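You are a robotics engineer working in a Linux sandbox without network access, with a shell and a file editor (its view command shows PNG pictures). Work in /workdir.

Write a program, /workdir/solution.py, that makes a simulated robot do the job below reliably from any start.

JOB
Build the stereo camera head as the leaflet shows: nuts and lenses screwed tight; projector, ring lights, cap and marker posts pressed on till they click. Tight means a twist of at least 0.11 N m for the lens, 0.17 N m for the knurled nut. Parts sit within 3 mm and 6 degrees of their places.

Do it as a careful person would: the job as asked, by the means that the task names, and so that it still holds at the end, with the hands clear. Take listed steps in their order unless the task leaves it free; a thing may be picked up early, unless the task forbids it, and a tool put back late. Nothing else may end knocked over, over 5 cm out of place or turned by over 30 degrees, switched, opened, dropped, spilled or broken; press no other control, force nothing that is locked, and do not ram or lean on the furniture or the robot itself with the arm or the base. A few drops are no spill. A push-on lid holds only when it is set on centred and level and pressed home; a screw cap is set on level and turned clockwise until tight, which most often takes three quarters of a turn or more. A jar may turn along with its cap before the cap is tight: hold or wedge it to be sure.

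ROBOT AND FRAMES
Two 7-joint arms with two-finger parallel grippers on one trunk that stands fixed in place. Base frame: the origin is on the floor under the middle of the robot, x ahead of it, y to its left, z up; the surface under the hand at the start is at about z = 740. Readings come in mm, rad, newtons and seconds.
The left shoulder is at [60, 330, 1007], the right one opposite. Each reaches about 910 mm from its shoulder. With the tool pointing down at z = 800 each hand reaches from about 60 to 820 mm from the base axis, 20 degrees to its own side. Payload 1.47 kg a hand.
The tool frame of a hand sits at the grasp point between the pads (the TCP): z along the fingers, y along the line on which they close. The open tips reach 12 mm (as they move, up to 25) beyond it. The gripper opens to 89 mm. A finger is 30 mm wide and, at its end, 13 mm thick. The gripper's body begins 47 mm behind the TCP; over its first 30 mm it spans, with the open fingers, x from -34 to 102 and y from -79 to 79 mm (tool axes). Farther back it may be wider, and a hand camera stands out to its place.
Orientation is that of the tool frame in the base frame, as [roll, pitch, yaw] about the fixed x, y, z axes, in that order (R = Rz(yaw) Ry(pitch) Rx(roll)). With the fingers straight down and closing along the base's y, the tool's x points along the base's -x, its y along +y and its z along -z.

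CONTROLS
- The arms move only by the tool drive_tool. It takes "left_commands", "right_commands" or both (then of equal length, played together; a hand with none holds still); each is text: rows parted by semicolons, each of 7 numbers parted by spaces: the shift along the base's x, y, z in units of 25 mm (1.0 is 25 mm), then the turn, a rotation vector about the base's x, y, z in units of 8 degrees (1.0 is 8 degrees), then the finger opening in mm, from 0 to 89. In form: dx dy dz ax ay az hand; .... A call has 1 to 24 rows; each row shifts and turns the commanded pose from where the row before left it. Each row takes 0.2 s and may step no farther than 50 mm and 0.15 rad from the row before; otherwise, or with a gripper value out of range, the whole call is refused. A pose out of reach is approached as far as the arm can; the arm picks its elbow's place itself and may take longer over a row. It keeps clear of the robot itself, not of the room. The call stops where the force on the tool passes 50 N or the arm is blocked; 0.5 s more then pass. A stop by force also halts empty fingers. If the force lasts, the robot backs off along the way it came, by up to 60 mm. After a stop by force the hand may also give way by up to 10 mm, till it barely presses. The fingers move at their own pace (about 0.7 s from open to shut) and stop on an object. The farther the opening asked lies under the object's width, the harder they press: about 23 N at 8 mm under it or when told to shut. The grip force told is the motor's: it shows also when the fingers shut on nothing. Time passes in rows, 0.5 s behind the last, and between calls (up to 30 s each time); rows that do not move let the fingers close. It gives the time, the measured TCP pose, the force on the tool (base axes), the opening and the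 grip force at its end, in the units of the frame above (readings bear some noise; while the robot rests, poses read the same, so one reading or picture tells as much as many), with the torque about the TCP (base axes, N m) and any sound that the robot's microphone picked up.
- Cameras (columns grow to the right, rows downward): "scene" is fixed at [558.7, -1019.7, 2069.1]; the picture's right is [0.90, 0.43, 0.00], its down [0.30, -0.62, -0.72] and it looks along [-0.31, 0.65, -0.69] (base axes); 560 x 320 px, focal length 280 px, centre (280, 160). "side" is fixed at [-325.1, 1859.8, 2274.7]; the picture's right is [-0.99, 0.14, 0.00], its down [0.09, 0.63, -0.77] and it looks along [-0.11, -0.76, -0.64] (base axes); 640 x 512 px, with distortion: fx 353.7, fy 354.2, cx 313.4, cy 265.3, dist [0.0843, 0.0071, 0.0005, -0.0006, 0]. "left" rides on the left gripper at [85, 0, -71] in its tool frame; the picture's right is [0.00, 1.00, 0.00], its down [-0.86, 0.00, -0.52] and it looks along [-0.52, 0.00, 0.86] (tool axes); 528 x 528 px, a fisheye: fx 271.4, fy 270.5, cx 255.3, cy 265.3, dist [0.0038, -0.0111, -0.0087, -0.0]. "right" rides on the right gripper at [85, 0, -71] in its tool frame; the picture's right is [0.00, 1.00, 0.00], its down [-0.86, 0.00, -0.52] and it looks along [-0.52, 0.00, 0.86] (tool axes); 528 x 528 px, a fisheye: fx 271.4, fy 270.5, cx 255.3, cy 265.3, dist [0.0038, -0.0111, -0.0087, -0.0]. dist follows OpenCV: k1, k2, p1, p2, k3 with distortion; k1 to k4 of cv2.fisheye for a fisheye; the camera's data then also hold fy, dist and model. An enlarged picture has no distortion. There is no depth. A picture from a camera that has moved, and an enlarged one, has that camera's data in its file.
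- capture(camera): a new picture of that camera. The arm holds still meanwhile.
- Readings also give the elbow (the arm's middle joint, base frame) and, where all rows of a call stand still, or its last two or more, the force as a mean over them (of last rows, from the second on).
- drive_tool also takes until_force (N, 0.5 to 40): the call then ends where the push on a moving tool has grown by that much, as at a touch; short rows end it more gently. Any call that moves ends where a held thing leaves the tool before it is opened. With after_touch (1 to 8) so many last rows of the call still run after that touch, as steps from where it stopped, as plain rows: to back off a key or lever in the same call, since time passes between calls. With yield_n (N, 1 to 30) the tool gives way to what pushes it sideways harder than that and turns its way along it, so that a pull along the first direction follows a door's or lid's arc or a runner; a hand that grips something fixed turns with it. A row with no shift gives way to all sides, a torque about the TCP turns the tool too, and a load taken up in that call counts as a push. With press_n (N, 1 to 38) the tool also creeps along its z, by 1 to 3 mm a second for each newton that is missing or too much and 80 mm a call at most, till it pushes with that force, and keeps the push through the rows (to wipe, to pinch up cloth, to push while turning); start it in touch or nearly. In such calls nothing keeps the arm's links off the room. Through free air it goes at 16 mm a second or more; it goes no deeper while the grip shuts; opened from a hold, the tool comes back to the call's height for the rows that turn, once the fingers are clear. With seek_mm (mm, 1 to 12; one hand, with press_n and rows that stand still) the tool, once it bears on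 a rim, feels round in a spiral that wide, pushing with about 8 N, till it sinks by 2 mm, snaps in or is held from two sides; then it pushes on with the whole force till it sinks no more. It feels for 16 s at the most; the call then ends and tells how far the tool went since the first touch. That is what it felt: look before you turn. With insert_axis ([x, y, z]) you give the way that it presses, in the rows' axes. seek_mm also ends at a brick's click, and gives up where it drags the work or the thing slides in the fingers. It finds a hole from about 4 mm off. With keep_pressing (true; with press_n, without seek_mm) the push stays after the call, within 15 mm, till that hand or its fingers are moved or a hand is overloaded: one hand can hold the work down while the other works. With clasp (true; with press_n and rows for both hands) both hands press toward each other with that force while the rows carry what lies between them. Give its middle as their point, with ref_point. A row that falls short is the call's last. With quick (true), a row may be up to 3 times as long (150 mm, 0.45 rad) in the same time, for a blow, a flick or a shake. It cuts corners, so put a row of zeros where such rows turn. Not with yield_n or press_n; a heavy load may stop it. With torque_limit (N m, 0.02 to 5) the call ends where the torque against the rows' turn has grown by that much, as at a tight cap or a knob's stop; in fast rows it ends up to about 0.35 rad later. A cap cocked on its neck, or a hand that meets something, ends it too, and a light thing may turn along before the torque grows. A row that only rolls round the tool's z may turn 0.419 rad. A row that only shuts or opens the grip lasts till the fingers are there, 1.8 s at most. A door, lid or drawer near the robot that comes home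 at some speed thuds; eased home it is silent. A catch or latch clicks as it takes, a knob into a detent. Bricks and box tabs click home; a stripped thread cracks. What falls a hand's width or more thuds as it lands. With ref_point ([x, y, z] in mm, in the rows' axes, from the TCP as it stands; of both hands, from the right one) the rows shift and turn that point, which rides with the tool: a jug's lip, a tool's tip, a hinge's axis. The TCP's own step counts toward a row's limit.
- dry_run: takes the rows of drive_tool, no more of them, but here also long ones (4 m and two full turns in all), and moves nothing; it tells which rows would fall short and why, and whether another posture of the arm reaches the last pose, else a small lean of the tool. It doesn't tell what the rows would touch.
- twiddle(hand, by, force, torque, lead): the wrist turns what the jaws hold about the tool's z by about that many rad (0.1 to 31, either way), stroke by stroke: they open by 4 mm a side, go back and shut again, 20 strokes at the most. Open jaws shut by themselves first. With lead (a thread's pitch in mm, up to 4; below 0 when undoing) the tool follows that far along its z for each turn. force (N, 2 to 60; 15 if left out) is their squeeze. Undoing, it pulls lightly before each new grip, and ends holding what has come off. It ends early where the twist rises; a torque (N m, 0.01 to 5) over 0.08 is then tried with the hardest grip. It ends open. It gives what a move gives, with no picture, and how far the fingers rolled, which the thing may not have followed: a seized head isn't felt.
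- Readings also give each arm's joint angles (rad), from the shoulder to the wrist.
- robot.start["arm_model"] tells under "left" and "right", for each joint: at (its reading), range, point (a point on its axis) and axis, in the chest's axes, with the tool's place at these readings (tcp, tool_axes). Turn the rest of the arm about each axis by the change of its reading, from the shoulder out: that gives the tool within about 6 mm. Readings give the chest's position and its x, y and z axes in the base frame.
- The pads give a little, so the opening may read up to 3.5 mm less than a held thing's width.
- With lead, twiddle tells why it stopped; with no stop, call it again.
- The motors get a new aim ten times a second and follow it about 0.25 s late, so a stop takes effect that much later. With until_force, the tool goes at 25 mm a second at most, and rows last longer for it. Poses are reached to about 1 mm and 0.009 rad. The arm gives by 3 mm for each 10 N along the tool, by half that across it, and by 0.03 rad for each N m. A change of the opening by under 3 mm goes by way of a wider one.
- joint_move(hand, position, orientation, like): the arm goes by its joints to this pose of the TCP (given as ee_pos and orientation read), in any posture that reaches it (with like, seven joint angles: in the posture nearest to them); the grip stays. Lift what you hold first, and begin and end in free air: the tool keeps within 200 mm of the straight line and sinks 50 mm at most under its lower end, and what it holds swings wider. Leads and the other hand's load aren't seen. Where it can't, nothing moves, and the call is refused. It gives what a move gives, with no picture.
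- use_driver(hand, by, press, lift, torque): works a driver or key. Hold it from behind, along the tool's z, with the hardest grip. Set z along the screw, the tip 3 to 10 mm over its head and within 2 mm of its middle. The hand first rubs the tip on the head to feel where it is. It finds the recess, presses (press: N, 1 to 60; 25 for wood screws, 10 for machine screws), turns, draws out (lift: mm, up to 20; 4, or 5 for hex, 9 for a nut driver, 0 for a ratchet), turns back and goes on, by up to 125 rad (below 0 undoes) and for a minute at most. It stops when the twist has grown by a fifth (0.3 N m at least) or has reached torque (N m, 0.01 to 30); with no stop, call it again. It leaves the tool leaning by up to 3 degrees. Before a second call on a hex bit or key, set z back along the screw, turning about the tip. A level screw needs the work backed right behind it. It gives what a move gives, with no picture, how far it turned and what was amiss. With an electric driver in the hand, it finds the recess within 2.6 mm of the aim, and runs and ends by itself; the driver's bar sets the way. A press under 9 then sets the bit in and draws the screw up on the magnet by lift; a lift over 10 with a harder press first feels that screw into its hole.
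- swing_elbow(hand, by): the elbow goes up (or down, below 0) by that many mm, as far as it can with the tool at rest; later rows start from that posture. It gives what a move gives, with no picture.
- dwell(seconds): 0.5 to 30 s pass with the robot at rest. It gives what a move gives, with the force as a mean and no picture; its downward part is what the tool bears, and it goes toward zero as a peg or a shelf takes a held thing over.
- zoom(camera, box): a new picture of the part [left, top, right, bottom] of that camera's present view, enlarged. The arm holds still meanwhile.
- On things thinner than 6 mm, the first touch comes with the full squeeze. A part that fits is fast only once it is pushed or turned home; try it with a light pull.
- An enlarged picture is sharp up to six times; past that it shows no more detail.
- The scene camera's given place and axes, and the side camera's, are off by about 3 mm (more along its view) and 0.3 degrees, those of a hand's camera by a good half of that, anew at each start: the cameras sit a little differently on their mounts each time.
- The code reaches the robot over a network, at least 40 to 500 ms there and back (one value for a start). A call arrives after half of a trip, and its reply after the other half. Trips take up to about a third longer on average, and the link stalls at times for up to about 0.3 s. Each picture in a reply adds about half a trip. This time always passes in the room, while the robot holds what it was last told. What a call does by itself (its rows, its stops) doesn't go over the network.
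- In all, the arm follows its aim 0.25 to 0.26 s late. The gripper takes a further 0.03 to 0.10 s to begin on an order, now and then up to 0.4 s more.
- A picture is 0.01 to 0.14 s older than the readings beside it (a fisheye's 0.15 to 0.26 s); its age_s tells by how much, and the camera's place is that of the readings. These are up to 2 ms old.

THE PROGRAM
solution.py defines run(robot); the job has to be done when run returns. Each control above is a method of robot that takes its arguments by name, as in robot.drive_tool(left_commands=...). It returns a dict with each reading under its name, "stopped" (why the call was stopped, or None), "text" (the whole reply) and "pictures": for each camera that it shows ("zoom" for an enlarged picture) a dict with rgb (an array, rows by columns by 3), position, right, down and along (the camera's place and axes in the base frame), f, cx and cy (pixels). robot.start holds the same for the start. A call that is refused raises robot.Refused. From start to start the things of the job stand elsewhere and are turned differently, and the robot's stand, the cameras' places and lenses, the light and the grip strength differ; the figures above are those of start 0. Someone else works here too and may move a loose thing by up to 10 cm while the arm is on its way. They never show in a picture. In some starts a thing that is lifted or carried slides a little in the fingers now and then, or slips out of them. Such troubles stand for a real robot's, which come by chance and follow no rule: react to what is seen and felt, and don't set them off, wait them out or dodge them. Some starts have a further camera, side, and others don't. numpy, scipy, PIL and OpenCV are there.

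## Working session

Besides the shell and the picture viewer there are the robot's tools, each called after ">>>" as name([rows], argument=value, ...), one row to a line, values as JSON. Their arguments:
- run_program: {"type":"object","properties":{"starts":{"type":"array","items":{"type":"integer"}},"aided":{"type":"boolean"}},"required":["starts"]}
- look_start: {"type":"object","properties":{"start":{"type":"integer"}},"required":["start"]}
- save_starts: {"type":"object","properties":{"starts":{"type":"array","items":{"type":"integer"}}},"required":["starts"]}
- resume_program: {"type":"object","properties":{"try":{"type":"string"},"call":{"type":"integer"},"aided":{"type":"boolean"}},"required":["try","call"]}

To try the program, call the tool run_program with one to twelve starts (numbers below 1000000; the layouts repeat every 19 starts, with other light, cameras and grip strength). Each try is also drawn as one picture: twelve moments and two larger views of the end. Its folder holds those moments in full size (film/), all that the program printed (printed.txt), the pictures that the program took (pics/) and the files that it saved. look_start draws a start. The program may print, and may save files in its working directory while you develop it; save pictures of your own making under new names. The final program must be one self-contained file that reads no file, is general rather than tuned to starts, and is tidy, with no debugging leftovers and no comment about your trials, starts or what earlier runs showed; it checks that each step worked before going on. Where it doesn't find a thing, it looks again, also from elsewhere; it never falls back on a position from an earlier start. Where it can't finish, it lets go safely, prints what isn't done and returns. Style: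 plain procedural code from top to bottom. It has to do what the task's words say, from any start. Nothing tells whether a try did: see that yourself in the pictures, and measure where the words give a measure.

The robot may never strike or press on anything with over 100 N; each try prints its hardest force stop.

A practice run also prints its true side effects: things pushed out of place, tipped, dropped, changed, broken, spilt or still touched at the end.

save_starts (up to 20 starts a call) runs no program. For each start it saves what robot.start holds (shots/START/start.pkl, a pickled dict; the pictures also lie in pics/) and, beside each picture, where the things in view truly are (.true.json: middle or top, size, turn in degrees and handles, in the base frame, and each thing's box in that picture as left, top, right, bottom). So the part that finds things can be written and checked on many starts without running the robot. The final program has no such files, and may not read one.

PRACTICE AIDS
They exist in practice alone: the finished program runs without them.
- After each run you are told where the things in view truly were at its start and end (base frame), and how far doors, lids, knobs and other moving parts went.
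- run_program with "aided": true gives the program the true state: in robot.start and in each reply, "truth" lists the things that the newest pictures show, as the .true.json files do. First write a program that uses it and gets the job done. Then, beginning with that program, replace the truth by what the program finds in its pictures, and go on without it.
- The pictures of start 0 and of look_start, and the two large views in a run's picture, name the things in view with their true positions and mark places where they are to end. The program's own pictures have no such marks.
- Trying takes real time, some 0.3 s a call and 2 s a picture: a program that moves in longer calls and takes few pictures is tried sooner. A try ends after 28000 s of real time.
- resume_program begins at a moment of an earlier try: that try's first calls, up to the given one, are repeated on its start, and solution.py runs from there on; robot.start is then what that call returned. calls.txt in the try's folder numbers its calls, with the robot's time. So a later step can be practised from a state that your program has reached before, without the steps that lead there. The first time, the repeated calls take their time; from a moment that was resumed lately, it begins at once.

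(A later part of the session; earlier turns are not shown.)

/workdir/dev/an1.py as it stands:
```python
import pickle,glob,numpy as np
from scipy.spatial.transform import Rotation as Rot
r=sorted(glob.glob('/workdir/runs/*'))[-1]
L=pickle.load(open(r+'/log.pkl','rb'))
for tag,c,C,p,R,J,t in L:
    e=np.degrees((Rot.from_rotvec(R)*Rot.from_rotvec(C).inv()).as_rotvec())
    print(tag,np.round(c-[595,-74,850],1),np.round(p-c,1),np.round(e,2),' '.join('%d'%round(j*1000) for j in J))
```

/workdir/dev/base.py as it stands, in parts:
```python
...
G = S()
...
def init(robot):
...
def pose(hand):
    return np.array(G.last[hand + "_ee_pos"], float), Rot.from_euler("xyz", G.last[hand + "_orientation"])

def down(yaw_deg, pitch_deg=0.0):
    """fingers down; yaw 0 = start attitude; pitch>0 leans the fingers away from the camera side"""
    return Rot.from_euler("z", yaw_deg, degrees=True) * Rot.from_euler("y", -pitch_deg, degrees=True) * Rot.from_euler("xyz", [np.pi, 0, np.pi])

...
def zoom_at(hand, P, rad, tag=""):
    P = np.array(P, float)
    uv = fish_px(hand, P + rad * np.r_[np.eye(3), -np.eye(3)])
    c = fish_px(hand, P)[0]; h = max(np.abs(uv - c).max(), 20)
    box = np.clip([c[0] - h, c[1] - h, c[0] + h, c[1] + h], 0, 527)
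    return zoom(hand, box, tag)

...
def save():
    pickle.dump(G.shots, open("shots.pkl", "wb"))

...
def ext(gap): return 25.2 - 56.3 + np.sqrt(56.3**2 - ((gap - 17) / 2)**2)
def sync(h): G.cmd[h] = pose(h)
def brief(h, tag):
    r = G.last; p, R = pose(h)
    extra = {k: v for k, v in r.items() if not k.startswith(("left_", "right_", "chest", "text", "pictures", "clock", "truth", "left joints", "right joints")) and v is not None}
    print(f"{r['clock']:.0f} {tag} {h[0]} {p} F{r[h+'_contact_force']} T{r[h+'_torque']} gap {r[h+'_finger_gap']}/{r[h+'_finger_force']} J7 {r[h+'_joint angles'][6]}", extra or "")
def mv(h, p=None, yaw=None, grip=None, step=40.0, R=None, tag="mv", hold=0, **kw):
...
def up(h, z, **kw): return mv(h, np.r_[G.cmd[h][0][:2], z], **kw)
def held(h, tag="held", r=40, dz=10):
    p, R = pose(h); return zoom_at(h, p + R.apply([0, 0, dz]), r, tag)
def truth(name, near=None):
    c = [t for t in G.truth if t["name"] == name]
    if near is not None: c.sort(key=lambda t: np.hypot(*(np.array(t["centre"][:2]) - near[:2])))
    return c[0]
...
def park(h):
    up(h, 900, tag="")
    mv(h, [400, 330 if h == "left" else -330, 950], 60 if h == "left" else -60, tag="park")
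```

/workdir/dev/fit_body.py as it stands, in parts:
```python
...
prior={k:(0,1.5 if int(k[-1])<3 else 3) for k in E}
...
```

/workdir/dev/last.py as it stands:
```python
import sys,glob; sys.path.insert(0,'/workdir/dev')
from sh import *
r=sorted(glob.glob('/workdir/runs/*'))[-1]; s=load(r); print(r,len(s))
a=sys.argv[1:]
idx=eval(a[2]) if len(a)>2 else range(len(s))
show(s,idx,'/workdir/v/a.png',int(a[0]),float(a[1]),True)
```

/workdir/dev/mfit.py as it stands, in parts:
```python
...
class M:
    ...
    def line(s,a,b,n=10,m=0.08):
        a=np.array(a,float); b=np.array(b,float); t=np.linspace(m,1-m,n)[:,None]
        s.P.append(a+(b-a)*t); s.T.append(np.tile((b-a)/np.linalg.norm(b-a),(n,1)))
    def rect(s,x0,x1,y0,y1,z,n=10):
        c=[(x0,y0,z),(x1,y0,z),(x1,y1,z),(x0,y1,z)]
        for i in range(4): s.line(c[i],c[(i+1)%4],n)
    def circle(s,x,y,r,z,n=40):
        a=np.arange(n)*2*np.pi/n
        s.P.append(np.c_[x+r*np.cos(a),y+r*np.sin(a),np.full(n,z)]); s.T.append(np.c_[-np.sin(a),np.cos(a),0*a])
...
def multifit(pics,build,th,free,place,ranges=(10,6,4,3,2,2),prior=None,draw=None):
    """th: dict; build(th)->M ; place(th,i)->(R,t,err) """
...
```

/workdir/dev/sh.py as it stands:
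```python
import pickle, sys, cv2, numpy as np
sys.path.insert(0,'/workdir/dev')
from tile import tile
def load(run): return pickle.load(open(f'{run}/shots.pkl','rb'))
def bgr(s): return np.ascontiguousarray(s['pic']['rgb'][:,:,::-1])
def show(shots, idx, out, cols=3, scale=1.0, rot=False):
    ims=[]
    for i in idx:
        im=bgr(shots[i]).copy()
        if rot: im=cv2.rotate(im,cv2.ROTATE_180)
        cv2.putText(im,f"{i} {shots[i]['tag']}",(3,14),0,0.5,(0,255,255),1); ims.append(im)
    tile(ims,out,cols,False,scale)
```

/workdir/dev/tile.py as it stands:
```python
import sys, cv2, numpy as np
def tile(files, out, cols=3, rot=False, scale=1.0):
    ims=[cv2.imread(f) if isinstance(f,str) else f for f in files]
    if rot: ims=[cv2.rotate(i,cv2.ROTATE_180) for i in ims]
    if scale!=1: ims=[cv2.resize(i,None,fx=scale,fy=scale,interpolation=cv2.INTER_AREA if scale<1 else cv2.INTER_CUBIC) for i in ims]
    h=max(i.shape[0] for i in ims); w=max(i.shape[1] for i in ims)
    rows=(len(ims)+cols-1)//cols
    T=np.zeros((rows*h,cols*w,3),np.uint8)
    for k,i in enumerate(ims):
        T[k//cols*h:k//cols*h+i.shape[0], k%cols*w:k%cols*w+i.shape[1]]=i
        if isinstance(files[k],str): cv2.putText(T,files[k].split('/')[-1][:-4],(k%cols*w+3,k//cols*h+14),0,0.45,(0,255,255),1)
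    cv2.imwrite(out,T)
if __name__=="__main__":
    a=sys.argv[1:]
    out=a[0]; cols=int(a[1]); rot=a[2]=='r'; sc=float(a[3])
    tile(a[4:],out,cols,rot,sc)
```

```bash
cd /workdir; python3 dev/an1.py | tr -s ' ' | sed 's/\[ /[/g' | awk 'NR<=40 || (NR>=69 && NR<=84) || NR>100'
```

```text
go [0. 0. 0.] [-0.4 -0.7 -0.3] [0.11 0.03 -0.22] 1162 764 -935 1630 677 1103 -1527
dwell [0. 0. 0.] [-0.6 -0.3 0.3] [0.11 0.02 0.01] 1164 761 -935 1630 675 1101 -1529
dwell [0. 0. 0.] [-0.6 -0.3 0.3] [0.11 0.02 0.01] 1164 761 -935 1630 675 1101 -1529
dwell [0. 0. 0.] [-0.6 -0.3 0.3] [0.11 0.02 0.01] 1164 761 -935 1630 675 1101 -1529
s0 [0.2 0. 0. ] [-1. -0.6 1.1] [0.11 0.02 0.01] 1164 761 -937 1630 674 1103 -1529
s0 [0.4 0. 0. ] [0.5 -0.9 0.1] [0.11 0.02 0.01] 1159 764 -934 1625 675 1103 -1531
s0 [0.6 0. 0. ] [0.2 -0.7 1.3] [0.11 0.02 0.01] 1159 763 -935 1625 674 1105 -1529
s0 [0.8 0. 0. ] [0.4 0.9 1.3] [0.11 0.02 0.01] 1157 764 -934 1618 674 1107 -1527
s0 [1. 0. 0.] [0.1 0.8 1.3] [0.11 0.02 0.01] 1157 764 -934 1620 674 1107 -1527
s0 [1.2 0. 0. ] [0.5 -0.1 0.4] [0.11 0.02 0.01] 1155 766 -932 1620 674 1105 -1529
s0 [1.4 0. 0. ] [-0.3 0.8 0.3] [0.11 0.02 0.01] 1157 766 -932 1620 674 1105 -1527
s0 [1.6 0. 0. ] [-0. -0.2 0.1] [0.11 0.02 0.01] 1155 766 -932 1620 674 1105 -1529
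s0 [1.8 0. 0. ] [-0.3 -0.1 0.1] [0.11 0.02 0.01] 1155 766 -932 1620 674 1105 -1529
s0 [2. 0. 0.] [-0.5 -0.1 0.1] [0.11 0.02 0.01] 1155 766 -932 1620 674 1105 -1529
s0 [2.2 0. 0. ] [-0.7 -0.1 0.1] [0.11 0.02 0.01] 1155 766 -932 1620 674 1105 -1529
s0 [2.4 0. 0. ] [-0. 0.1 -0.6] [0.11 0.02 0.01] 1152 768 -929 1618 675 1105 -1529
s0 [2.6 0. 0. ] [-0.2 0.1 -0.5] [0.11 0.02 0.01] 1152 768 -929 1618 675 1105 -1529
s0 [2.8 0. 0. ] [-0.4 0.1 -0.5] [0.11 0.02 0.01] 1152 768 -929 1618 675 1105 -1529
s0 [3. 0. 0.] [-0.3 -1.2 -0.5] [0.11 0.02 0.01] 1150 768 -929 1618 674 1105 -1531
s0 [3.2 0. 0. ] [0.1 -0.6 0.5] [0.11 0.02 0.01] 1148 768 -929 1613 674 1107 -1529
s0 [3. 0. 0.] [-0. -0.6 0.3] [0.11 0.02 0.01] 1150 768 -929 1614 674 1107 -1529
s0 [2.8 0. 0. ] [0.2 -0.6 0.2] [0.11 0.02 0.01] 1148 768 -929 1614 674 1107 -1529
s0 [2.6 0. 0. ] [0.4 -0.6 0.2] [0.11 0.02 0.01] 1148 768 -929 1614 674 1107 -1529
s0 [2.4 0. 0. ] [0.6 -0.6 0.2] [0.11 0.02 0.01] 1148 768 -929 1614 674 1107 -1529
s0 [2.2 0. 0. ] [-0.1 -1.3 0.2] [0.11 0.02 0.01] 1152 764 -929 1620 672 1105 -1529
s0 [2. 0. 0.] [0.1 -1.2 0.3] [0.11 0.02 0.01] 1152 766 -929 1620 672 1105 -1529
s0 [1.8 0. 0. ] [0.3 -1.2 0.2] [0.11 0.02 0.01] 1152 764 -929 1620 672 1105 -1529
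s0 [1.6 0. 0. ] [0.5 -1.2 0.2] [0.11 0.02 0.01] 1152 764 -929 1620 672 1105 -1529
s0 [1.4 0. 0. ] [0.7 -1.1 0.2] [0.11 0.02 0.01] 1152 764 -929 1620 672 1105 -1529
s0 [1.2 0. 0. ] [0.2 -1.4 0.6] [0.11 0.02 0.01] 1155 763 -930 1623 670 1103 -1529
s0 [1. 0. 0.] [0.7 -1.4 0.1] [0.11 0.02 0.01] 1154 763 -929 1623 672 1103 -1529
s0 [0.8 0. 0. ] [0.9 -1.4 0.1] [0.11 0.02 0.01] 1154 763 -929 1623 672 1103 -1529
s0 [0.6 0. 0. ] [1.1 -1.4 0.1] [0.11 0.02 0.01] 1154 763 -929 1623 672 1103 -1529
s0 [0.4 0. 0. ] [0.6 -2.1 0.2] [0.11 -0.09 0.01] 1157 761 -930 1628 670 1100 -1531
s0 [0.2 0. 0. ] [0.1 -0.9 -0.1] [0.11 0.02 0.01] 1157 761 -930 1628 670 1100 -1529
s0 [0. 0. 0.] [0.4 -1. -0.1] [0.11 0.02 0.01] 1157 761 -930 1628 670 1100 -1529
s1 [0. 0.2 0. ] [0. -0.3 0.1] [0.11 0.02 0.01] 1159 759 -930 1628 670 1100 -1525
s1 [0. 0.4 0. ] [-0.7 0.4 0. ] [0.11 0.02 0.01] 1161 759 -929 1628 670 1100 -1524
s1 [0. 0.6 0. ] [-0.6 0.1 0. ] [0.11 0.02 0.01] 1161 759 -929 1628 670 1100 -1524
s1 [0. 0.8 0. ] [-0.8 0.4 0. ] [0.11 0.02 0.01] 1161 759 -929 1628 670 1100 -1524
s2 [0. 0. 0.2] [-0.1 -0.1 1.3] [0.11 0.02 0.01] 1157 756 -927 1627 665 1101 -1524
s2 [0. 0. 0.4] [-0.2 1.1 0.3] [0.11 0.02 0.01] 1157 757 -925 1627 665 1100 -1522
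s2 [0. 0. 0.6] [0.2 -0.2 0.7] [0.11 0.02 0.01] 1155 756 -927 1627 665 1101 -1524
s2 [0. 0. 0.8] [0.1 0. 0.5] [0.11 0.02 0.01] 1155 756 -927 1627 665 1101 -1524
s2 [0. 0. 1.] [-0.6 -0.3 0.7] [0.11 -0.09 0.01] 1159 752 -927 1632 663 1098 -1524
s2 [0. 0. 1.2] [-0.7 -0.4 0.4] [0.11 0.02 0.01] 1159 752 -927 1632 663 1100 -1524
s2 [0. 0. 1.4] [-0.7 -0.4 0.2] [0.11 0.02 0.01] 1159 752 -927 1632 663 1100 -1524
s2 [0. 0. 1.6] [-0.9 -0.6 0.9] [0.11 0.02 0.01] 1159 752 -929 1632 661 1100 -1522
s2 [0. 0. 1.8] [-0.2 -0.1 -0.1] [0.11 0.02 0.01] 1155 754 -925 1627 663 1101 -1522
s2 [0. 0. 2.] [-0.2 -0.2 0.2] [0.11 0.02 0.01] 1157 754 -927 1628 661 1101 -1522
s2 [0. 0. 2.2] [-0.5 -0.8 0.2] [0.23 -0.09 0.01] 1157 750 -927 1630 661 1100 -1524
s2 [0. 0. 2.4] [-0.6 -1. 0.5] [0.11 0.02 0.01] 1157 750 -927 1630 660 1101 -1522
s2 [0. 0. 2.6] [-0.1 0.6 0.5] [0.11 0.02 0.01] 1155 752 -925 1625 660 1103 -1520
s2 [0. 0. 2.8] [-0.3 -0.4 0.4] [0.11 0.02 0.01] 1155 750 -925 1627 660 1101 -1520
s2 [0. 0. 3.] [-0.3 -0.4 -0. ] [0.11 0.02 0.01] 1155 750 -925 1627 660 1101 -1520
s2 [0. 0. 3.2] [0.6 -1.5 0.9] [0.11 0.02 0.01] 1154 750 -925 1627 658 1103 -1522
away [0. 0. 20.] [0.9 0.7 1. ] [0.23 -0.09 0.01] 1168 740 -955 1604 651 1143 -1513
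back[0, 0, 20] [0. 0. 0.] [0.7 0.9 -0.3] [0.11 0.02 -0.1 ] 1155 763 -927 1621 670 1101 -1524
away [20. 0. 0.] [-0.1 1.7 -0.9] [0.11 0.02 0.01] 1084 810 -895 1525 675 1136 -1522
back[20, 0, 0] [0. 0. 0.] [-0.3 0.2 0.5] [0.11 -0.09 0.01] 1152 750 -915 1630 656 1093 -1518
away [0. 20. 0.] [-0.1 -0.4 0.7] [0. 0.02 -0.1 ] 1164 785 -922 1581 675 1121 -1489
back[0, 20, 0] [0. 0. 0.] [-0.6 0.4 1.6] [0.11 -0.09 0.01] 1159 754 -927 1628 665 1100 -1522
away [-20. 0. 0.] [-2.4 0. -1.3] [0.23 -0.09 0.01] 1229 700 -944 1733 649 1051 -1515
back[-20, 0, 0] [0. 0. 0.] [-2.4 0. -0.1] [0.11 0.02 0.01] 1169 757 -935 1637 672 1098 -1527
away [0. 0. 20.] [-1.8 -0.1 0.4] [0.11 0.02 0.01] 1171 728 -948 1618 641 1134 -1510
back[0, 0, 20] [0. 0. 0.] [-1. -0.3 1.1] [0.11 0.02 0.01] 1155 750 -922 1634 658 1096 -1520
away [20. 0. 0.] [-1.2 -1.6 -0.5] [0.11 0.02 0.01] 1084 798 -890 1541 665 1127 -1524
back[20, 0, 0] [0. 0. 0.] [-3. -1.3 -1.2] [0.11 -0.09 0.01] 1171 756 -937 1646 674 1091 -1531
away [0. 20. 0.] [-1.6 -2.8 -0.5] [0. 0.02 -0.1 ] 1164 777 -916 1593 670 1112 -1492
back[0, 20, 0] [0. 0. 0.] [-1.5 -0.5 0.2] [0.11 -0.09 0.01] 1159 750 -923 1637 661 1093 -1524
away [-20. 0. 0.] [-0.9 -0.4 1.7] [0.11 -0.09 0.01] 1234 709 -962 1723 658 1065 -1522
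back[-20, 0, 0] [0. 0. 0.] [-0.3 0.6 1.3] [0.11 0.02 0.01] 1157 757 -927 1627 665 1101 -1522
away [0. 0. 20.] [-1.2 1.2 1.9] [0.11 -0.09 0.01] 1166 724 -942 1613 634 1136 -1504
back[0, 0, 20] [0. 0. 0.] [-1.7 0.6 1.3] [0.11 -0.09 0.01] 1171 759 -939 1634 674 1101 -1527
away [20. 0. 0.] [-2. 0.4 -0.2] [0.11 0.02 0.01] 1096 806 -908 1539 679 1134 -1527
back[20, 0, 0] [0. 0. 0.] [0. -1.4 -0.4] [0.11 -0.09 0.01] 1155 754 -923 1634 665 1093 -1525
away [0. 20. 0.] [-0.5 0.2 -0.3] [0.11 0.02 0.01] 1155 775 -902 1585 661 1112 -1484
back[0, 20, 0] [0. 0. 0.] [-0.3 2.2 -1.5] [0.23 -0.09 0.01] 1162 764 -930 1627 677 1098 -1527
away [-20. 0. 0.] [-0.4 1. -1.8] [0.23 -0.09 0.01] 1227 712 -949 1721 658 1058 -1518
back[-20, 0, 0] [0. 0. 0.] [-0.9 0.6 -1.2] [0.11 0.02 0.01] 1154 756 -918 1630 663 1094 -1522
dn [0. 0. -2.] [-0.5 -0.6 -1.1] [0.11 0.02 0.01] 1152 757 -918 1634 665 1089 -1524
dn [0. 0. -4.] [-0.1 -1.3 -0.2] [0.11 0.02 0.01] 1150 757 -916 1635 665 1087 -1525
dn [0. 0. -6.] [0.8 -0.8 0. ] [0.11 0.02 0.01] 1147 763 -911 1630 668 1086 -1527
dn [0. 0. -8.] [-0.1 -1.3 0.9] [0.11 0.02 0.01] 1148 761 -911 1637 668 1080 -1527
dn [0. 0. -10.] [0.2 -1. 0.9] [0.11 0.02 0.01] 1147 764 -908 1637 670 1077 -1529
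dn [0. 0. -12.] [-0.2 -0.2 0.8] [0.11 0.02 0.01] 1147 768 -906 1639 672 1073 -1529
dn [0. 0. -14.] [-0.9 -0.7 -0.6] [0.11 0.02 0.01] 1145 770 -901 1644 675 1066 -1531
dn [0. 0. -16.] [-0.5 -0.4 1. ] [0.11 0.02 0.01] 1145 771 -901 1642 675 1065 -1531
dn [0. 0. -18.] [0.1 -1.6 0.8] [0.11 0.02 0.01] 1141 773 -897 1644 677 1061 -1534
dn [0. 0. -20.] [-0.1 -1.4 0.7] [0.11 0.02 0.01] 1140 777 -894 1646 679 1058 -1534
dn [0. 0. -22.] [-0.2 -1. 0.3] [0.11 -0.09 0.01] 1154 792 -915 1646 705 1061 -1546
dn [0. 0. -24.] [-0.7 -0.2 0.2] [0.11 0.02 0.01] 1152 796 -909 1646 705 1058 -1546
far [-100. -200. 50.] [0.7 -0.8 -0.8] [0.27 0.14 -0.03] 1302 -38 -1171 2264 -40 894 -2635
backfar [0. 0. 0.] [1.1 0.5 0.3] [-0.06 0.03 0.01] 1171 780 -955 1616 693 1115 -1536
hold [0. 0. 0.] [1. 0.5 0.4] [-0.06 -0.09 0.13] 1171 780 -955 1618 691 1115 -1538
far [-100. -200. 50.] [-2.7 0.3 -0.5] [0.11 0.02 0.08] 1340 -70 -1201 2274 -80 895 -2604
backfar [0. 0. 0.] [0.4 0.8 0.4] [0.17 0.21 -0.1 ] 1183 794 -979 1614 719 1131 -1548
hold [0. 0. 0.] [0.3 0.5 0.8] [0.29 0.21 0.01] 1185 792 -979 1618 719 1129 -1552
far [-100. -200. 50.] [-1.7 0.1 0.4] [0.05 -0.14 0.31] 1417 -87 -1276 2272 -108 895 -2587
backfar [0. 0. 0.] [1.1 -0.7 -1.9] [-0.11 0.09 -0.22] 1192 810 -995 1614 735 1134 -1557
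hold [0. 0. 0.] [0.8 -0.8 -1.7] [-0. 0.09 0.01] 1194 808 -995 1618 735 1133 -1560
```

```bash
cd /workdir; cat >> dev/fit_body.py <<'EOF'
print('--- scale fixed')
th.update(hl=135,py=64,zb=22,ze=38,zt=8,pegz=18.5,sz=54,y1=-110,y2=100,y3=-30)
for k in V: th[k]=0
prior.update({k:(0,5 if int(k[-1])<3 else 3) for k in E})
g2=[g for g in geo if g not in('hl','py','zb')]
th=multifit(pics,build,th,['X','Y','yaw']+E,place,(12,8,6),prior)
th=multifit(pics,build,th,['X','Y','yaw']+E+g2+V,place,(4,3,2,2),prior)
print({k:round(float(v),2) for k,v in th.items()})
EOF
python3 dev/fit_body.py | tail -2
```

```text
n 2575 mad 0.32120751619552945 good 0.9452427184466019
{'X': 595.11, 'Y': -9.8, 'Z': 740.0, 'yaw': -0.24, 'hw': 28.9, 'hl': 135.0, 'zb': 22.0, 'ze': 37.84, 'yi': 105.78, 'py': 64.0, 'pw': 18.8, 'px': 18.74, 'mw': 13.8, 'mx': 18.86, 'zt': 7.58, 'tx': 60.73, 'tw': 10.55, 'y1': -110.16, 'y2': 100.15, 'y3': -30.13, 'pegx': 50.05, 'pegr': 2.98, 'pegz': 18.56, 'sx': 8.02, 'sy': 120.31, 'sr': 2.94, 'sz': 54.15, 'pf': 10.0, 'pegt': 1.94, 'e0': -1.04, 'e1': -1.07, 'e2': 3.38, 'e3': 0.84, 'e4': -0.52, 'e5': -0.28, 'v00': 0.03, 'v01': -0.1, 'v02': -0.02, 'v03': -0.2, 'v04': -0.84, 'v05': -0.63, 'v10': -0.05, 'v11': 0.2, 'v12': -0.1, 'v13': -0.07, 'v14': 0.18, 'v15': 0.11, 'v20': 0.06, 'v21': -0.12, 'v22': -0.09, 'v23': -0.31, 'v24': 0.31, 'v25': 0.36, 'v30': -0.05, 'v31': 0.02, 'v32': 0.23, 'v33': 0.67, 'v34': 0.3, 'v35': 0.13}
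```

```bash
cd /workdir; cat > dev/fit_parts.py <<'EOF'
import sys; sys.path.insert(0,'dev')
from sh import *; from mfit import *
from tile import tile
s=load('runs/005_start0'); err=np.array([-1.04,-1.07,3.38,0.84,-0.52,-0.28])
outs=[]
def run(name,idx,build,th,fixed=(),err=err,free0=('X','Y'),rs=(20,12,8)):
    pics=[s[i]['pic'] for i in idx]; th=dict(yaw=0,Z=740)|th
    for v in range(len(idx)): th['u%d'%v]=0; th['w%d'%v]=0
    place=lambda t,i:(Rz(t['yaw']),np.array([t['X'],t['Y'],t['Z']],float),err+[t['u%d'%i],t['w%d'%i],0,0,0,0])
    U=[k for k in th if k[0] in 'uw' and k[1:].isdigit()]; pr={k:(0,0.3 if err.any() else 2) for k in U}
    th=multifit(pics,build,th,list(free0)+U,place,rs,pr)
    fr=[k for k in th if k not in fixed and (k not in('yaw','Z') or k in free0)]
    th=multifit(pics,build,th,fr,place,(8,6,4,3,3),pr,('v/%s.png'%name,len(idx),0.8)); outs.append('v/%s.png'%name)
    print(name,{k:round(float(v),2) for k,v in th.items()})
def module(t):
    m=M(); a=t['a']; m.rect(-a,a,-a,a,t['h']); m.rect(-a,a,-a,a,0); m.box(-a,a,-a,a,0,t['h'])
    for x in(-a,a):
        for y in (-a,a): m.line((x,y,0),(x,y,t['h']))
    m.cyl(0,0,t['r'],t['h'],t['H']); m.circle(0,0,t['r'],t['H']); m.circle(0,0,t['ri'],t['H']); m.circle(0,0,t['r'],t['h']); return m
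run('module',[16,17],module,dict(X=553,Y=-229,yaw=30,a=18,h=30,H=42,r=14,ri=11),free0=('X','Y','yaw'))
def nut(t):
    m=M(); m.cyl(0,0,t['r'],t['z0'],t['H']); m.circle(0,0,t['r']-.3,t['H']); m.circle(0,0,t['r'],t['z0']); m.circle(0,0,t['ri'],t['H'],20); m.circle(0,0,t['rf'],0,30); return m
run('nut',[18,19],nut,dict(X=621,Y=-211,H=17,r=12,ri=3,z0=4,rf=8))
def lens(t):
    m=M(); m.cyl(0,0,t['r'],t['zs'],t['H']);m.cyl(0,0,t['r2'],t['z0'],t['zs']); m.circle(0,0,t['r']-.5,t['H']); m.circle(0,0,t['r2'],t['z0']); m.circle(0,0,t['ri'],t['H']); m.circle(0,0,t['rf'],0,30); m.circle(0,0,t['r']+.01,t['zs']); return m
run('lens',[20,21],lens,dict(X=575,Y=-403,H=39,r=16,r2=15.7,ri=12,z0=6,rf=10.5,zs=19))
def ring(t):
    m=M(); m.cyl(0,0,t['r'],0,t['H']); m.circle(0,0,t['r'],t['H']); m.circle(0,0,t['r'],0); m.circle(0,0,t['ri'],t['H']); return m
run('ring',[22],ring,dict(X=741,Y=-201,H=13,r=27,ri=17))
def plate(t):
    m=M(); m.rect(-t['hw'],t['hw'],-t['hl'],t['hl'],t['H'],30); m.circle(0,0,t['rm'],t['H'])
    for sg in(-1,1):
        for k in('r1','r2','r3'): m.circle(0,sg*t['py'],t[k],t['H'])
        m.circle(t['sx'],sg*t['sy'],t['rs'],t['H'],16)
    return m
run('plate',[4,8,12],plate,dict(X=738,Y=13,H=8,hw=29,hl=135,py=64,r1=17,r2=24,r3=27,rm=12,sx=8,sy=120,rs=3.5),free0=('X','Y','yaw'),rs=(5,4,3))
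z=np.zeros(6)
def cap(t):
    m=M(); m.cyl(0,0,t['r'],0,t['H']); m.circle(0,0,t['r']-.2,t['H']); m.circle(0,0,t['r'],0); return m
run('cap',[24,25],cap,dict(X=429,Y=112,H=13,r=14.5),('r',),z,('X','Y','Z'),(30,20,10))
def projector(t):
    m=M(); a=t['a'];b=t['b']; m.rect(-a,a,-b,b,t['h']); m.rect(-a,a,-b,b,0); m.box(-a,a,-b,b,0,t['h'])
    for x in(-a,a):
        for y in (-b,b): m.line((x,y,0),(x,y,t['h']))
    m.cyl(0,0,t['r'],t['h'],t['H']); m.circle(0,0,t['r']-1,t['H']); m.circle(0,0,t['ri'],t['H']); m.circle(0,0,t['r'],t['h']); return m
run('proj',[26,27],projector,dict(X=468,Y=179,yaw=91,a=13,b=18,h=30,H=50,r=11,ri=7),('a','b'),z,('X','Y','yaw','Z'),(30,20,10))
def post(t):
    m=M(); m.cyl(0,0,t['r'],0,t['h'],20); m.circle(0,0,t['r'],0);m.circle(0,0,t['r']-.5,t['h']); m.balls.append((0,0,t['zb'],t['rb'])); return m
run('post',[28,29],post,dict(X=460,Y=50,Z=748,r=7,h=57,zb=71.5,rb=9.5),(),z,('X','Y','Z'),(20,12,8))
tile([cv2.imread(o) for o in outs],'v/a.png',2,False,0.75)
EOF
python3 dev/fit_parts.py | grep -v "^n "
```

```text
module {'yaw': 30.42, 'Z': 740.0, 'X': 553.39, 'Y': -228.83, 'a': 17.54, 'h': 29.71, 'H': 42.29, 'r': 14.52, 'ri': 11.46, 'u0': 0.05, 'w0': 0.2, 'u1': -0.05, 'w1': -0.04}
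nut {'yaw': 0.0, 'Z': 740.0, 'X': 621.23, 'Y': -211.28, 'H': 17.38, 'r': 12.54, 'ri': 3.42, 'z0': 4.33, 'rf': 7.48, 'u0': 0.11, 'w0': -0.07, 'u1': -0.11, 'w1': 0.16}
lens {'yaw': 0.0, 'Z': 740.0, 'X': 574.58, 'Y': -402.39, 'H': 39.94, 'r': 15.94, 'r2': 15.88, 'ri': 11.79, 'z0': 6.0, 'rf': 8.07, 'zs': 20.57, 'u0': -0.04, 'w0': -0.15, 'u1': 0.05, 'w1': 0.43}
ring {'yaw': 0.0, 'Z': 740.0, 'X': 741.44, 'Y': -200.84, 'H': 14.0, 'r': 27.06, 'ri': 17.17, 'u0': -0.0, 'w0': -0.0}
plate {'yaw': -0.21, 'Z': 740.0, 'X': 739.02, 'Y': 12.6, 'H': 7.58, 'hw': 29.21, 'hl': 135.25, 'py': 64.22, 'r1': 15.46, 'r2': 22.88, 'r3': 26.68, 'rm': 11.96, 'sx': 7.91, 'sy': 120.33, 'rs': 3.64, 'u0': 0.36, 'w0': 0.01, 'u1': 0.17, 'w1': -0.06, 'u2': 0.02, 'w2': 0.04}
cap {'yaw': 0.0, 'Z': 740.22, 'X': 428.76, 'Y': 112.97, 'H': 11.98, 'r': 14.5, 'u0': -0.08, 'w0': -0.34, 'u1': 0.08, 'w1': 0.04}
proj {'yaw': 91.1, 'Z': 738.68, 'X': 470.62, 'Y': 180.64, 'a': 13.0, 'b': 18.0, 'h': 30.42, 'H': 50.82, 'r': 10.99, 'ri': 7.08, 'u0': 0.12, 'w0': 2.01, 'u1': -0.12, 'w1': 0.62}
post {'yaw': 0.0, 'Z': 748.74, 'X': 459.55, 'Y': 51.34, 'r': 6.86, 'h': 57.52, 'zb': 71.93, 'rb': 9.43, 'u0': 0.13, 'w0': 0.29, 'u1': -0.12, 'w1': 0.65}
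```

View /workdir/v/a.png

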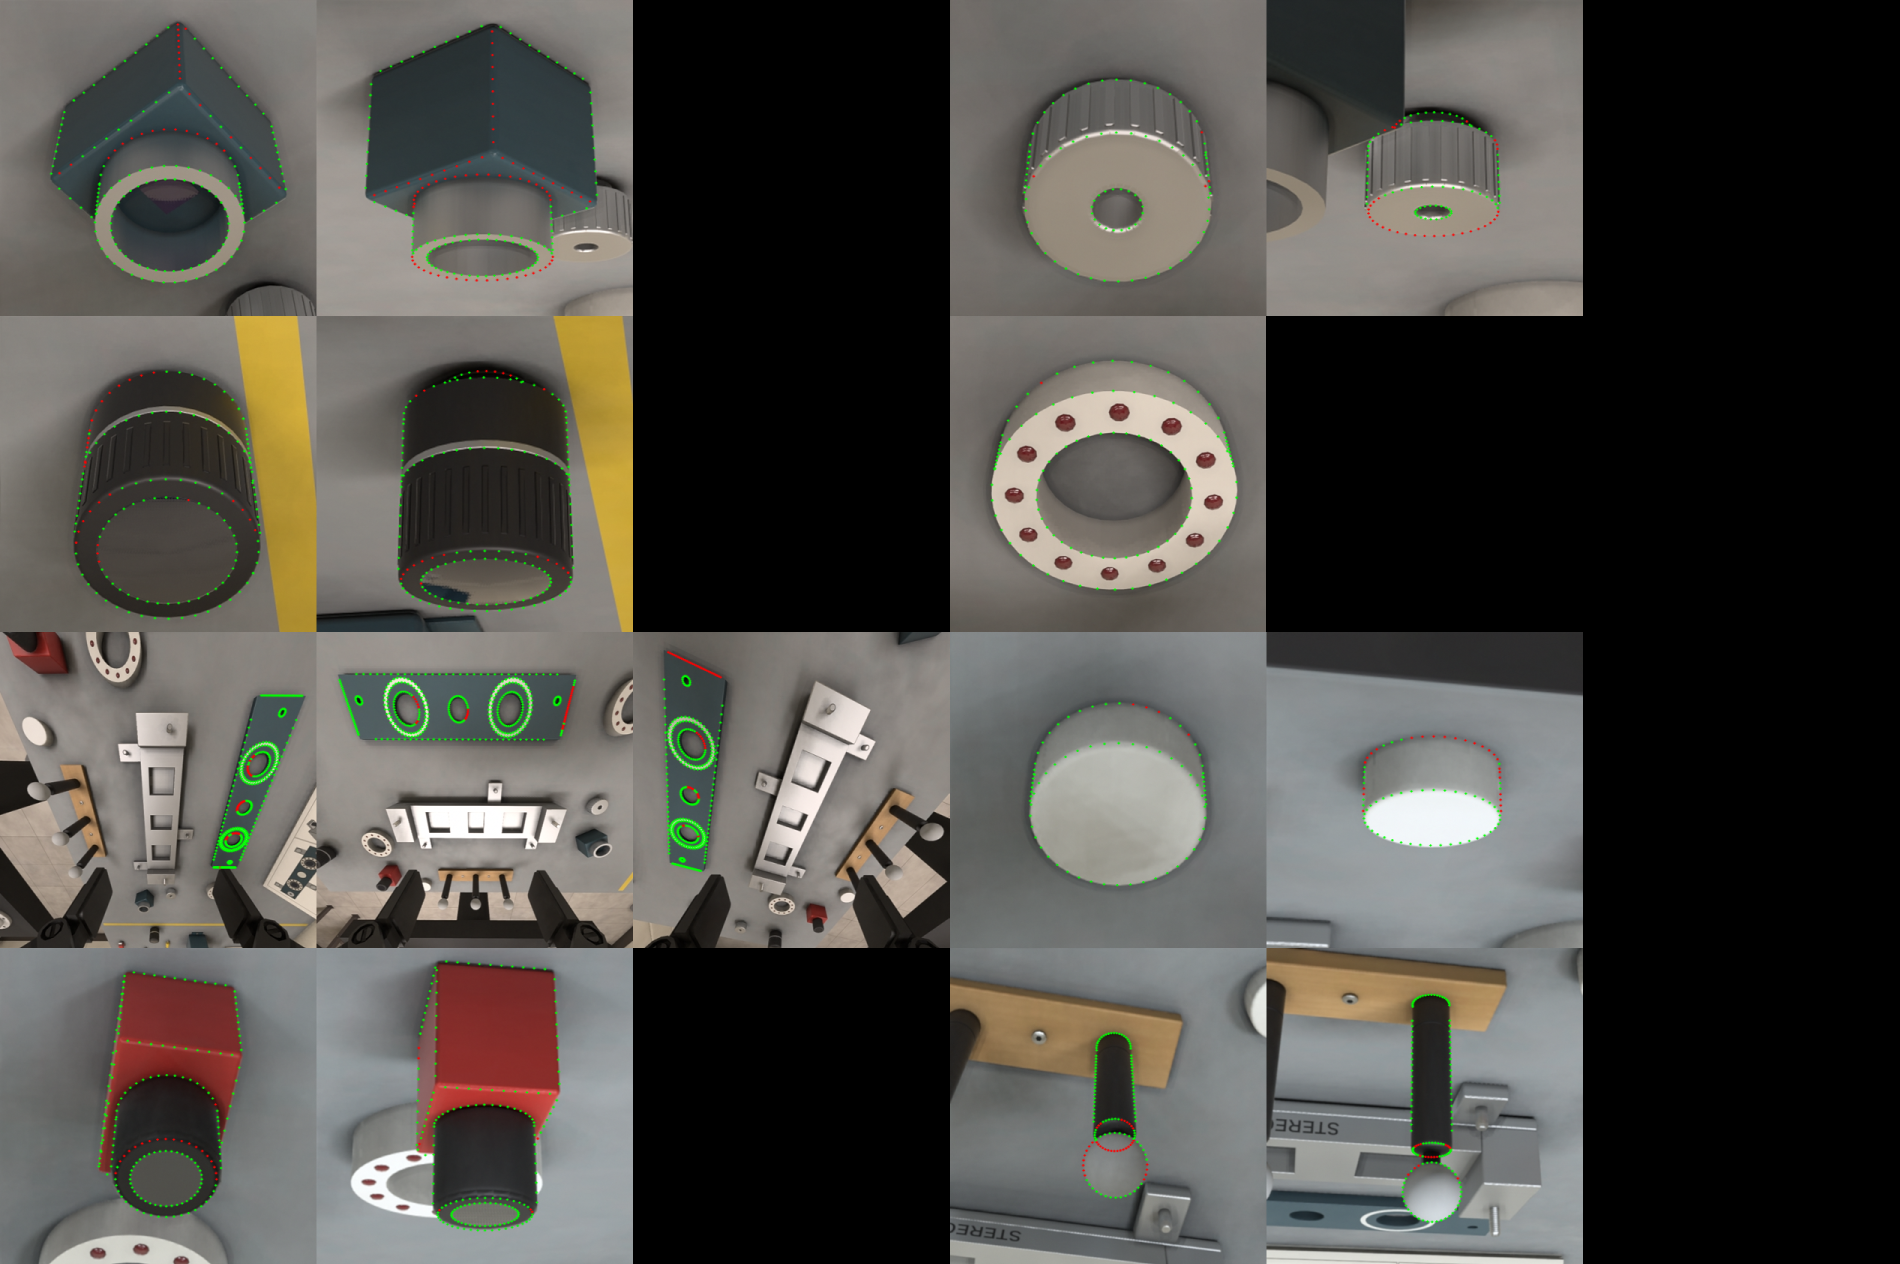

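```bash
cd /workdir; cat >> dev/base.py <<'EOF'

def rel(h, d, **kw):
    return mv(h, G.cmd[h][0] + d, **kw)
def settle(h, T, tol=0.4, tries=8):
    for i in range(tries):
        e = np.array(T) - pose(h)[0]
        if np.abs(e[:2]).max() < tol and abs(e[2]) < 1.2: break
        rel(h, e * (1 if i == 0 else 0.8), tag="")
    print("   settled", i, np.round(e, 1))
def pick2(h, name, near, yaw, width, tip, high=860, exact=None):
    sync_p(h)
    mv(h, [near[0], near[1], high], yaw, min(89, width + 20), tag="")
    G.truth = G.robot.capture(camera=h)["truth"]
    t = truth(name, np.array(near, float)); c = np.array(t["centre"][:2])
    if exact is not None and np.hypot(*(c - exact)) < 1.5: c = np.array(exact)
    z = 740 + tip + ext(width)
    mv(h, [c[0], c[1], z + 12], tag="")
    up(h, z + 2, step=8, until_force=10, tag=""); settle(h, [c[0], c[1], z], 0.6)
    mv(h, grip=0, tag="shut", hold=3)
    p, R = pose(h); off = R.inv().apply(np.r_[c, 740] - p); off[1] = 0
    print("   ", name, c, "offset", np.round(off, 1))
    up(h, high, tag="lift")
    return off
def sync_p(h):
    if h not in G.cmd: sync(h)
    G.cmd[h] = (pose(h)[0], G.cmd[h][1])
def insert(h, off, xy, rim, seat, yaw, high=860, force=4):
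    R = down(yaw); T = np.r_[xy, 740 + rim] - R.apply(off)
    sync_p(h); mv(h, [T[0], T[1], high], yaw, tag=""); mv(h, T + [0, 0, 8], tag="")
    for k in range(10):
        settle(h, T + [0, 0, 2.0])
        rel(h, [0, 0, -6], step=1.5, until_force=force, tag="")
        e = pose(h)[0] - T; print("   try", k, np.round(e, 1), bool(G.last["stopped"]), G.last[h + "_contact_force"])
        if e[2] < -2: break
        sync_p(h)
    rel(h, [0, 0, seat - rim - e[2] - 2], step=3, until_force=8, tag="down")
    print("   depth", np.round(pose(h)[0] - T, 1), "want", seat - rim)
    return T
def release(h, gap, high=860):
    mv(h, grip=gap, hold=2, tag="open"); sync_p(h); up(h, high, tag="")
EOF
sed -i 's/extra = {k: v for k, v in r.items() if not k.startswith((/extra = {k: str(v)[:110] for k, v in r.items() if not k.startswith(("stopped in", /' dev/base.py
cat dev/base.py > solution.py; cat >> solution.py <<'EOF'
def run(robot):
    init(robot)
    mv("left",[400,330,950],60)
    h="right"
    off=pick2(h,"camera module",[553,-229],-59.6,36,17,exact=[553.3,-228.9])
    insert(h,off,[595,-74],22,8,-90); held(h)
    release(h,56); zoom_at(h,[595,-74,770],45,"placed")
    park(h)
    h="left"
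    off=pick2(h,"dot projector",[468,179],91,36,17)
    T=insert(h,off,[595,-10],22,8,90); held(h)
    for f in (8,12,16,20):
        mv(h,press_n=f,hold=8,tag="press%d"%f); print("     ",np.round(pose(h)[0]-T,1))
    held(h)
    release(h,56); zoom_at(h,[595,-10,770],45,"placed")
    off=pick2(h,"camera module",[699,272],74,36,17)
    R=down(90); T=np.r_[595,54,762]-R.apply(off)
    mv(h,[T[0],T[1],860],90); mv(h,T+[0,0,8]); settle(h,T+[1.5,1,2])
    mv(h,press_n=10,seek_mm=4,hold=2); held(h); print(np.round(pose(h)[0]-T,1))
    release(h,56); zoom_at(h,[595,54,770],45,"placed")
    park(h)
    print([ (t['name'],t['centre'],t['tilt']) for t in robot.capture(camera="scene")["truth"] if t['name'] in ('camera module','dot projector')])
    save()
EOF
```

```text
(no output)
```

>>> run_program(starts=[0], aided=true)

```text
start 0: the program ran to its end; ended at 128 s after 87 calls; force stops 0; side effects: none; picture: runs/009_start0/film.png
truly, at the start (base frame, mm): face plate middle [738.0, 13.0, 744.0], turned -90.0 degrees; camera module middle [699.0, 272.0, 761.0], turned 164.0 degrees; camera module middle [553.0, -229.0, 761.0], turned 30.0 degrees; dot projector middle [468.0, 179.0, 765.0], turned 91.0 degrees; diffuser cap middle [429.0, 112.0, 746.0], turned 123.0 degrees; lens middle [523.0, 299.0, 759.0], turned -42.0 degrees; ring light middle [545.0, 182.0, 747.0], turned -178.0 degrees; knurled nut middle [610.0, 293.0, 748.0], turned -43.0 degrees; lens middle [575.0, -403.0, 759.0], turned 93.0 degrees; ring light middle [741.0, -201.0, 747.0], turned 48.0 degrees; knurled nut middle [621.0, -211.0, 748.0], turned 160.0 degrees; marker post middle [460.0, 50.0, 789.0], turned 90.0 degrees; marker post middle [460.0, -10.0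, 789.0], turned 90.0 degrees; marker post middle [460.0, -70.0, 789.0], turned 90.0 degrees; stereo head body middle [595.0, -10.0, 767.0], turned -90.0 degrees
truly, at the end (base frame, mm): face plate middle [738.0, 13.0, 744.0], turned -90.0 degrees; camera module middle [595.0, 55.0, 769.0], turned -180.0 degrees; camera module middle [595.0, -73.0, 769.0], turned 0.0 degrees; dot projector middle [595.0, -10.0, 773.0], turned 90.0 degrees; lens middle [523.0, 299.0, 759.0], turned -42.0 degrees; ring light middle [545.0, 182.0, 747.0], turned -178.0 degrees; knurled nut middle [610.0, 293.0, 748.0], turned -43.0 degrees; lens middle [575.0, -403.0, 759.0], turned 93.0 degrees; ring light middle [741.0, -201.0, 747.0], turned 48.0 degrees; knurled nut middle [621.0, -211.0, 748.0], turned 160.0 degrees; marker post middle [460.0, 50.0, 789.0], turned 90.0 degrees; marker post middle [460.0, -10.0, 789.0], turned 90.0 degrees; marker post middle [460.0, -70.0, 789.0], turned 90.0 degrees; red plug middle [445.0, -518.0, 747.0], turned 0.0 degrees; white plug middle [534.0, -565.0, 746.0], turned 0.0 degrees; yellow plug middle [622.0, -508.0, 746.0], turned 0.0 degrees
, -0.7] T[0.07, 0.0, -0.02] gap 56.2/0.1 J7 -1.576 
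38 park r [ 399.9 -331.6  949.6] F[0.2, -0.3, 0.8] T[0.03, 0.0, -0.02] gap 56.2/0.1 J7 -2.45 
   settled 2 [-0.1  0.4 -0.4]
47 shut l [467.9 178.5 781. ] F[0.4, -0.6, 0.4] T[0.01, 0.02, -0.02] gap 36.0/23.2 J7 -1.312 
    dot projector [468. 179.] offset [-0.6  0.  41. ]
49 lift l [469.9 178.6 861.4] F[0.4, 0.6, 0.2] T[0.02, 0.05, 0.0] gap 36.0/22.7 J7 -1.216 
   settled 3 [-0.3 -0.4  0.4]
   try 0 [ 1.2 -0.7 -0.6] True [-0.5, 0.1, 0.1]
   settled 7 [ 0.  -0.9 -0.6]
   try 1 [ 0.2 -0.2 -1.6] True [-0.5, 0.6, 0.5]
   settled 7 [-0.6 -1.  -0.9]
   try 2 [-0.7 -0.4 -4.6] False [0.0, 1.3, 0.3]
80 down l [595.1 -10.4 788.8] F[-1.9, 3.4, 3.1] T[0.13, 0.04, -0.02] gap 36.0/22.6 J7 -1.121 {'heard': 'snap'}
   depth [  0.1   0.2 -14.2] want -14
83 press8 l [595.1 -10.4 788.8] F[-5.1, 4.4, 7.6] T[0.14, 0.13, 0.01] gap 36.0/22.7 J7 -1.121 
      [  0.1   0.2 -14.2]
85 press12 l [595.2 -10.4 788.8] F[-6.7, 6.0, 12.8] T[0.2, 0.2, -0.04] gap 36.0/22.9 J7 -1.121 
      [  0.2   0.2 -14.2]
88 press16 l [595.2 -10.4 788.8] F[-9.3, 7.3, 16.1] T[0.17, 0.27, 0.06] gap 36.0/23.0 J7 -1.119 
      [  0.2   0.2 -14.2]
91 press20 l [595.3 -10.5 788.5] F[-11.8, 9.2, 20.2] T[0.19, 0.32, 0.0] gap 36.0/23.4 J7 -1.121 
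      [  0.3   0.1 -14.5]
94 open l [595.2 -10.5 788.5] F[0.4, -0.6, 0.1] T[-0.01, 0.0, -0.02] gap 56.0/0.0 J7 -1.119 
   settled 2 [-0.1  0.4  1.1]
107 shut l [699.1 271.6 780.6] F[-0.3, 0.3, -0.2] T[0.0, 0.0, -0.01] gap 36.2/23.5 J7 -1.876 
    camera module [699. 272.] offset [-0.3  0.  40.6]
109 lift l [697.9 272.3 863.2] F[0.6, 0.2, 0.0] T[0.01, 0.02, -0.02] gap 36.2/23.1 J7 -1.854 
112 mv l [595.4  50.6 861.2] F[-0.2, -0.2, -1.1] T[0.04, 0.01, 0.01] gap 36.2/22.4 J7 -1.176 
113 mv l [594.8  53.6 812.4] F[-0.4, -0.6, -0.7] T[0.01, -0.03, -0.04] gap 36.2/23.0 J7 -1.206 
   settled 1 [-0.2 -0.4  0.6]
118 mv l [595.   54.2 788.6] F[0.0, -0.4, 0.6] T[0.01, -0.02, -0.01] gap 36.2/22.7 J7 -1.21 {'stopped': 'stopped in row 3 (left hand): it sank and bears again, or is held from two sides; the commanded pose is now th', 'the left tool went since the first touch': '[-1.6, -0.5, -13.4]'}
[  0.    0.5 -14. ]
120 open l [595.   54.2 788.6] F[1.2, -0.6, -0.1] T[0.01, 0.0, 0.01] gap 56.4/0.1 J7 -1.208 
127 park l [396.2 329.3 952.6] F[0.1, -0.3, -0.5] T[0.01, -0.01, 0.01] gap 56.4/0.0 J7 -1.887 
[('camera module', [595.0, 55.0, 769.0], 0), ('camera module', [595.0, -73.0, 769.0], 0), ('dot projector', [595.0, -10.0, 773.0], 0)]
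```

```bash
cd /workdir; R=$(ls -d runs/* | tail -1); cut -c1-250 $R/printed.txt | head -24; python3 dev/last.py 4 0.6
```

```text
3 mv l [401.1 331.1 948.1] F[0.1, 0.4, -0.6] T[0.01, 0.0, 0.01] gap 88.8/0.1 J7 -1.84 
   settled 2 [-0.2 -0.3 -0. ]
12 shut r [ 553.4 -228.4  780.9] F[-0.1, 0.1, 0.3] T[0.03, -0.01, 0.01] gap 36.1/23.1 J7 -2.365 
    camera module [ 553.3 -228.9] offset [-0.4  0.  40.9]
14 lift r [ 554.7 -225.2  860.2] F[-0.4, -0.3, -0.2] T[0.03, -0.01, -0.01] gap 36.1/22.5 J7 -2.253 
   settled 7 [-0.1  0.1 -0.2]
   try 0 [ 0.4  0.  -3.5] False [0.3, -1.0, -0.7]
30 down r [594.6 -73.5 788.3] F[0.3, -2.9, 3.9] T[-0.02, 0.03, -0.03] gap 36.1/22.3 J7 -1.578 
   depth [ -0.4   0.1 -14.6] want -14
32 open r [594.6 -73.5 788.4] F[-0.7, -0.1, -0.7] T[0.07, 0.0, -0.02] gap 56.2/0.1 J7 -1.576 
38 park r [ 399.9 -331.6  949.6] F[0.2, -0.3, 0.8] T[0.03, 0.0, -0.02] gap 56.2/0.1 J7 -2.45 
   settled 2 [-0.1  0.4 -0.4]
47 shut l [467.9 178.5 781. ] F[0.4, -0.6, 0.4] T[0.01, 0.02, -0.02] gap 36.0/23.2 J7 -1.312 
    dot projector [468. 179.] offset [-0.6  0.  41. ]
49 lift l [469.9 178.6 861.4] F[0.4, 0.6, 0.2] T[0.02, 0.05, 0.0] gap 36.0/22.7 J7 -1.216 
   settled 3 [-0.3 -0.4  0.4]
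   try 0 [ 1.2 -0.7 -0.6] True [-0.5, 0.1, 0.1]
   settled 7 [ 0.  -0.9 -0.6]
   try 1 [ 0.2 -0.2 -1.6] True [-0.5, 0.6, 0.5]
   settled 7 [-0.6 -1.  -0.9]
   try 2 [-0.7 -0.4 -4.6] False [0.0, 1.3, 0.3]
80 down l [595.1 -10.4 788.8] F[-1.9, 3.4, 3.1] T[0.13, 0.04, -0.02] gap 36.0/22.6 J7 -1.121 {'heard': 'snap'}
   depth [  0.1   0.2 -14.2] want -14
83 press8 l [595.1 -10.4 788.8] F[-5.1, 4.4, 7.6] T[0.14, 0.13, 0.01] gap 36.0/22.7 J7 -1.121 
/workdir/runs/009_start0 7
```

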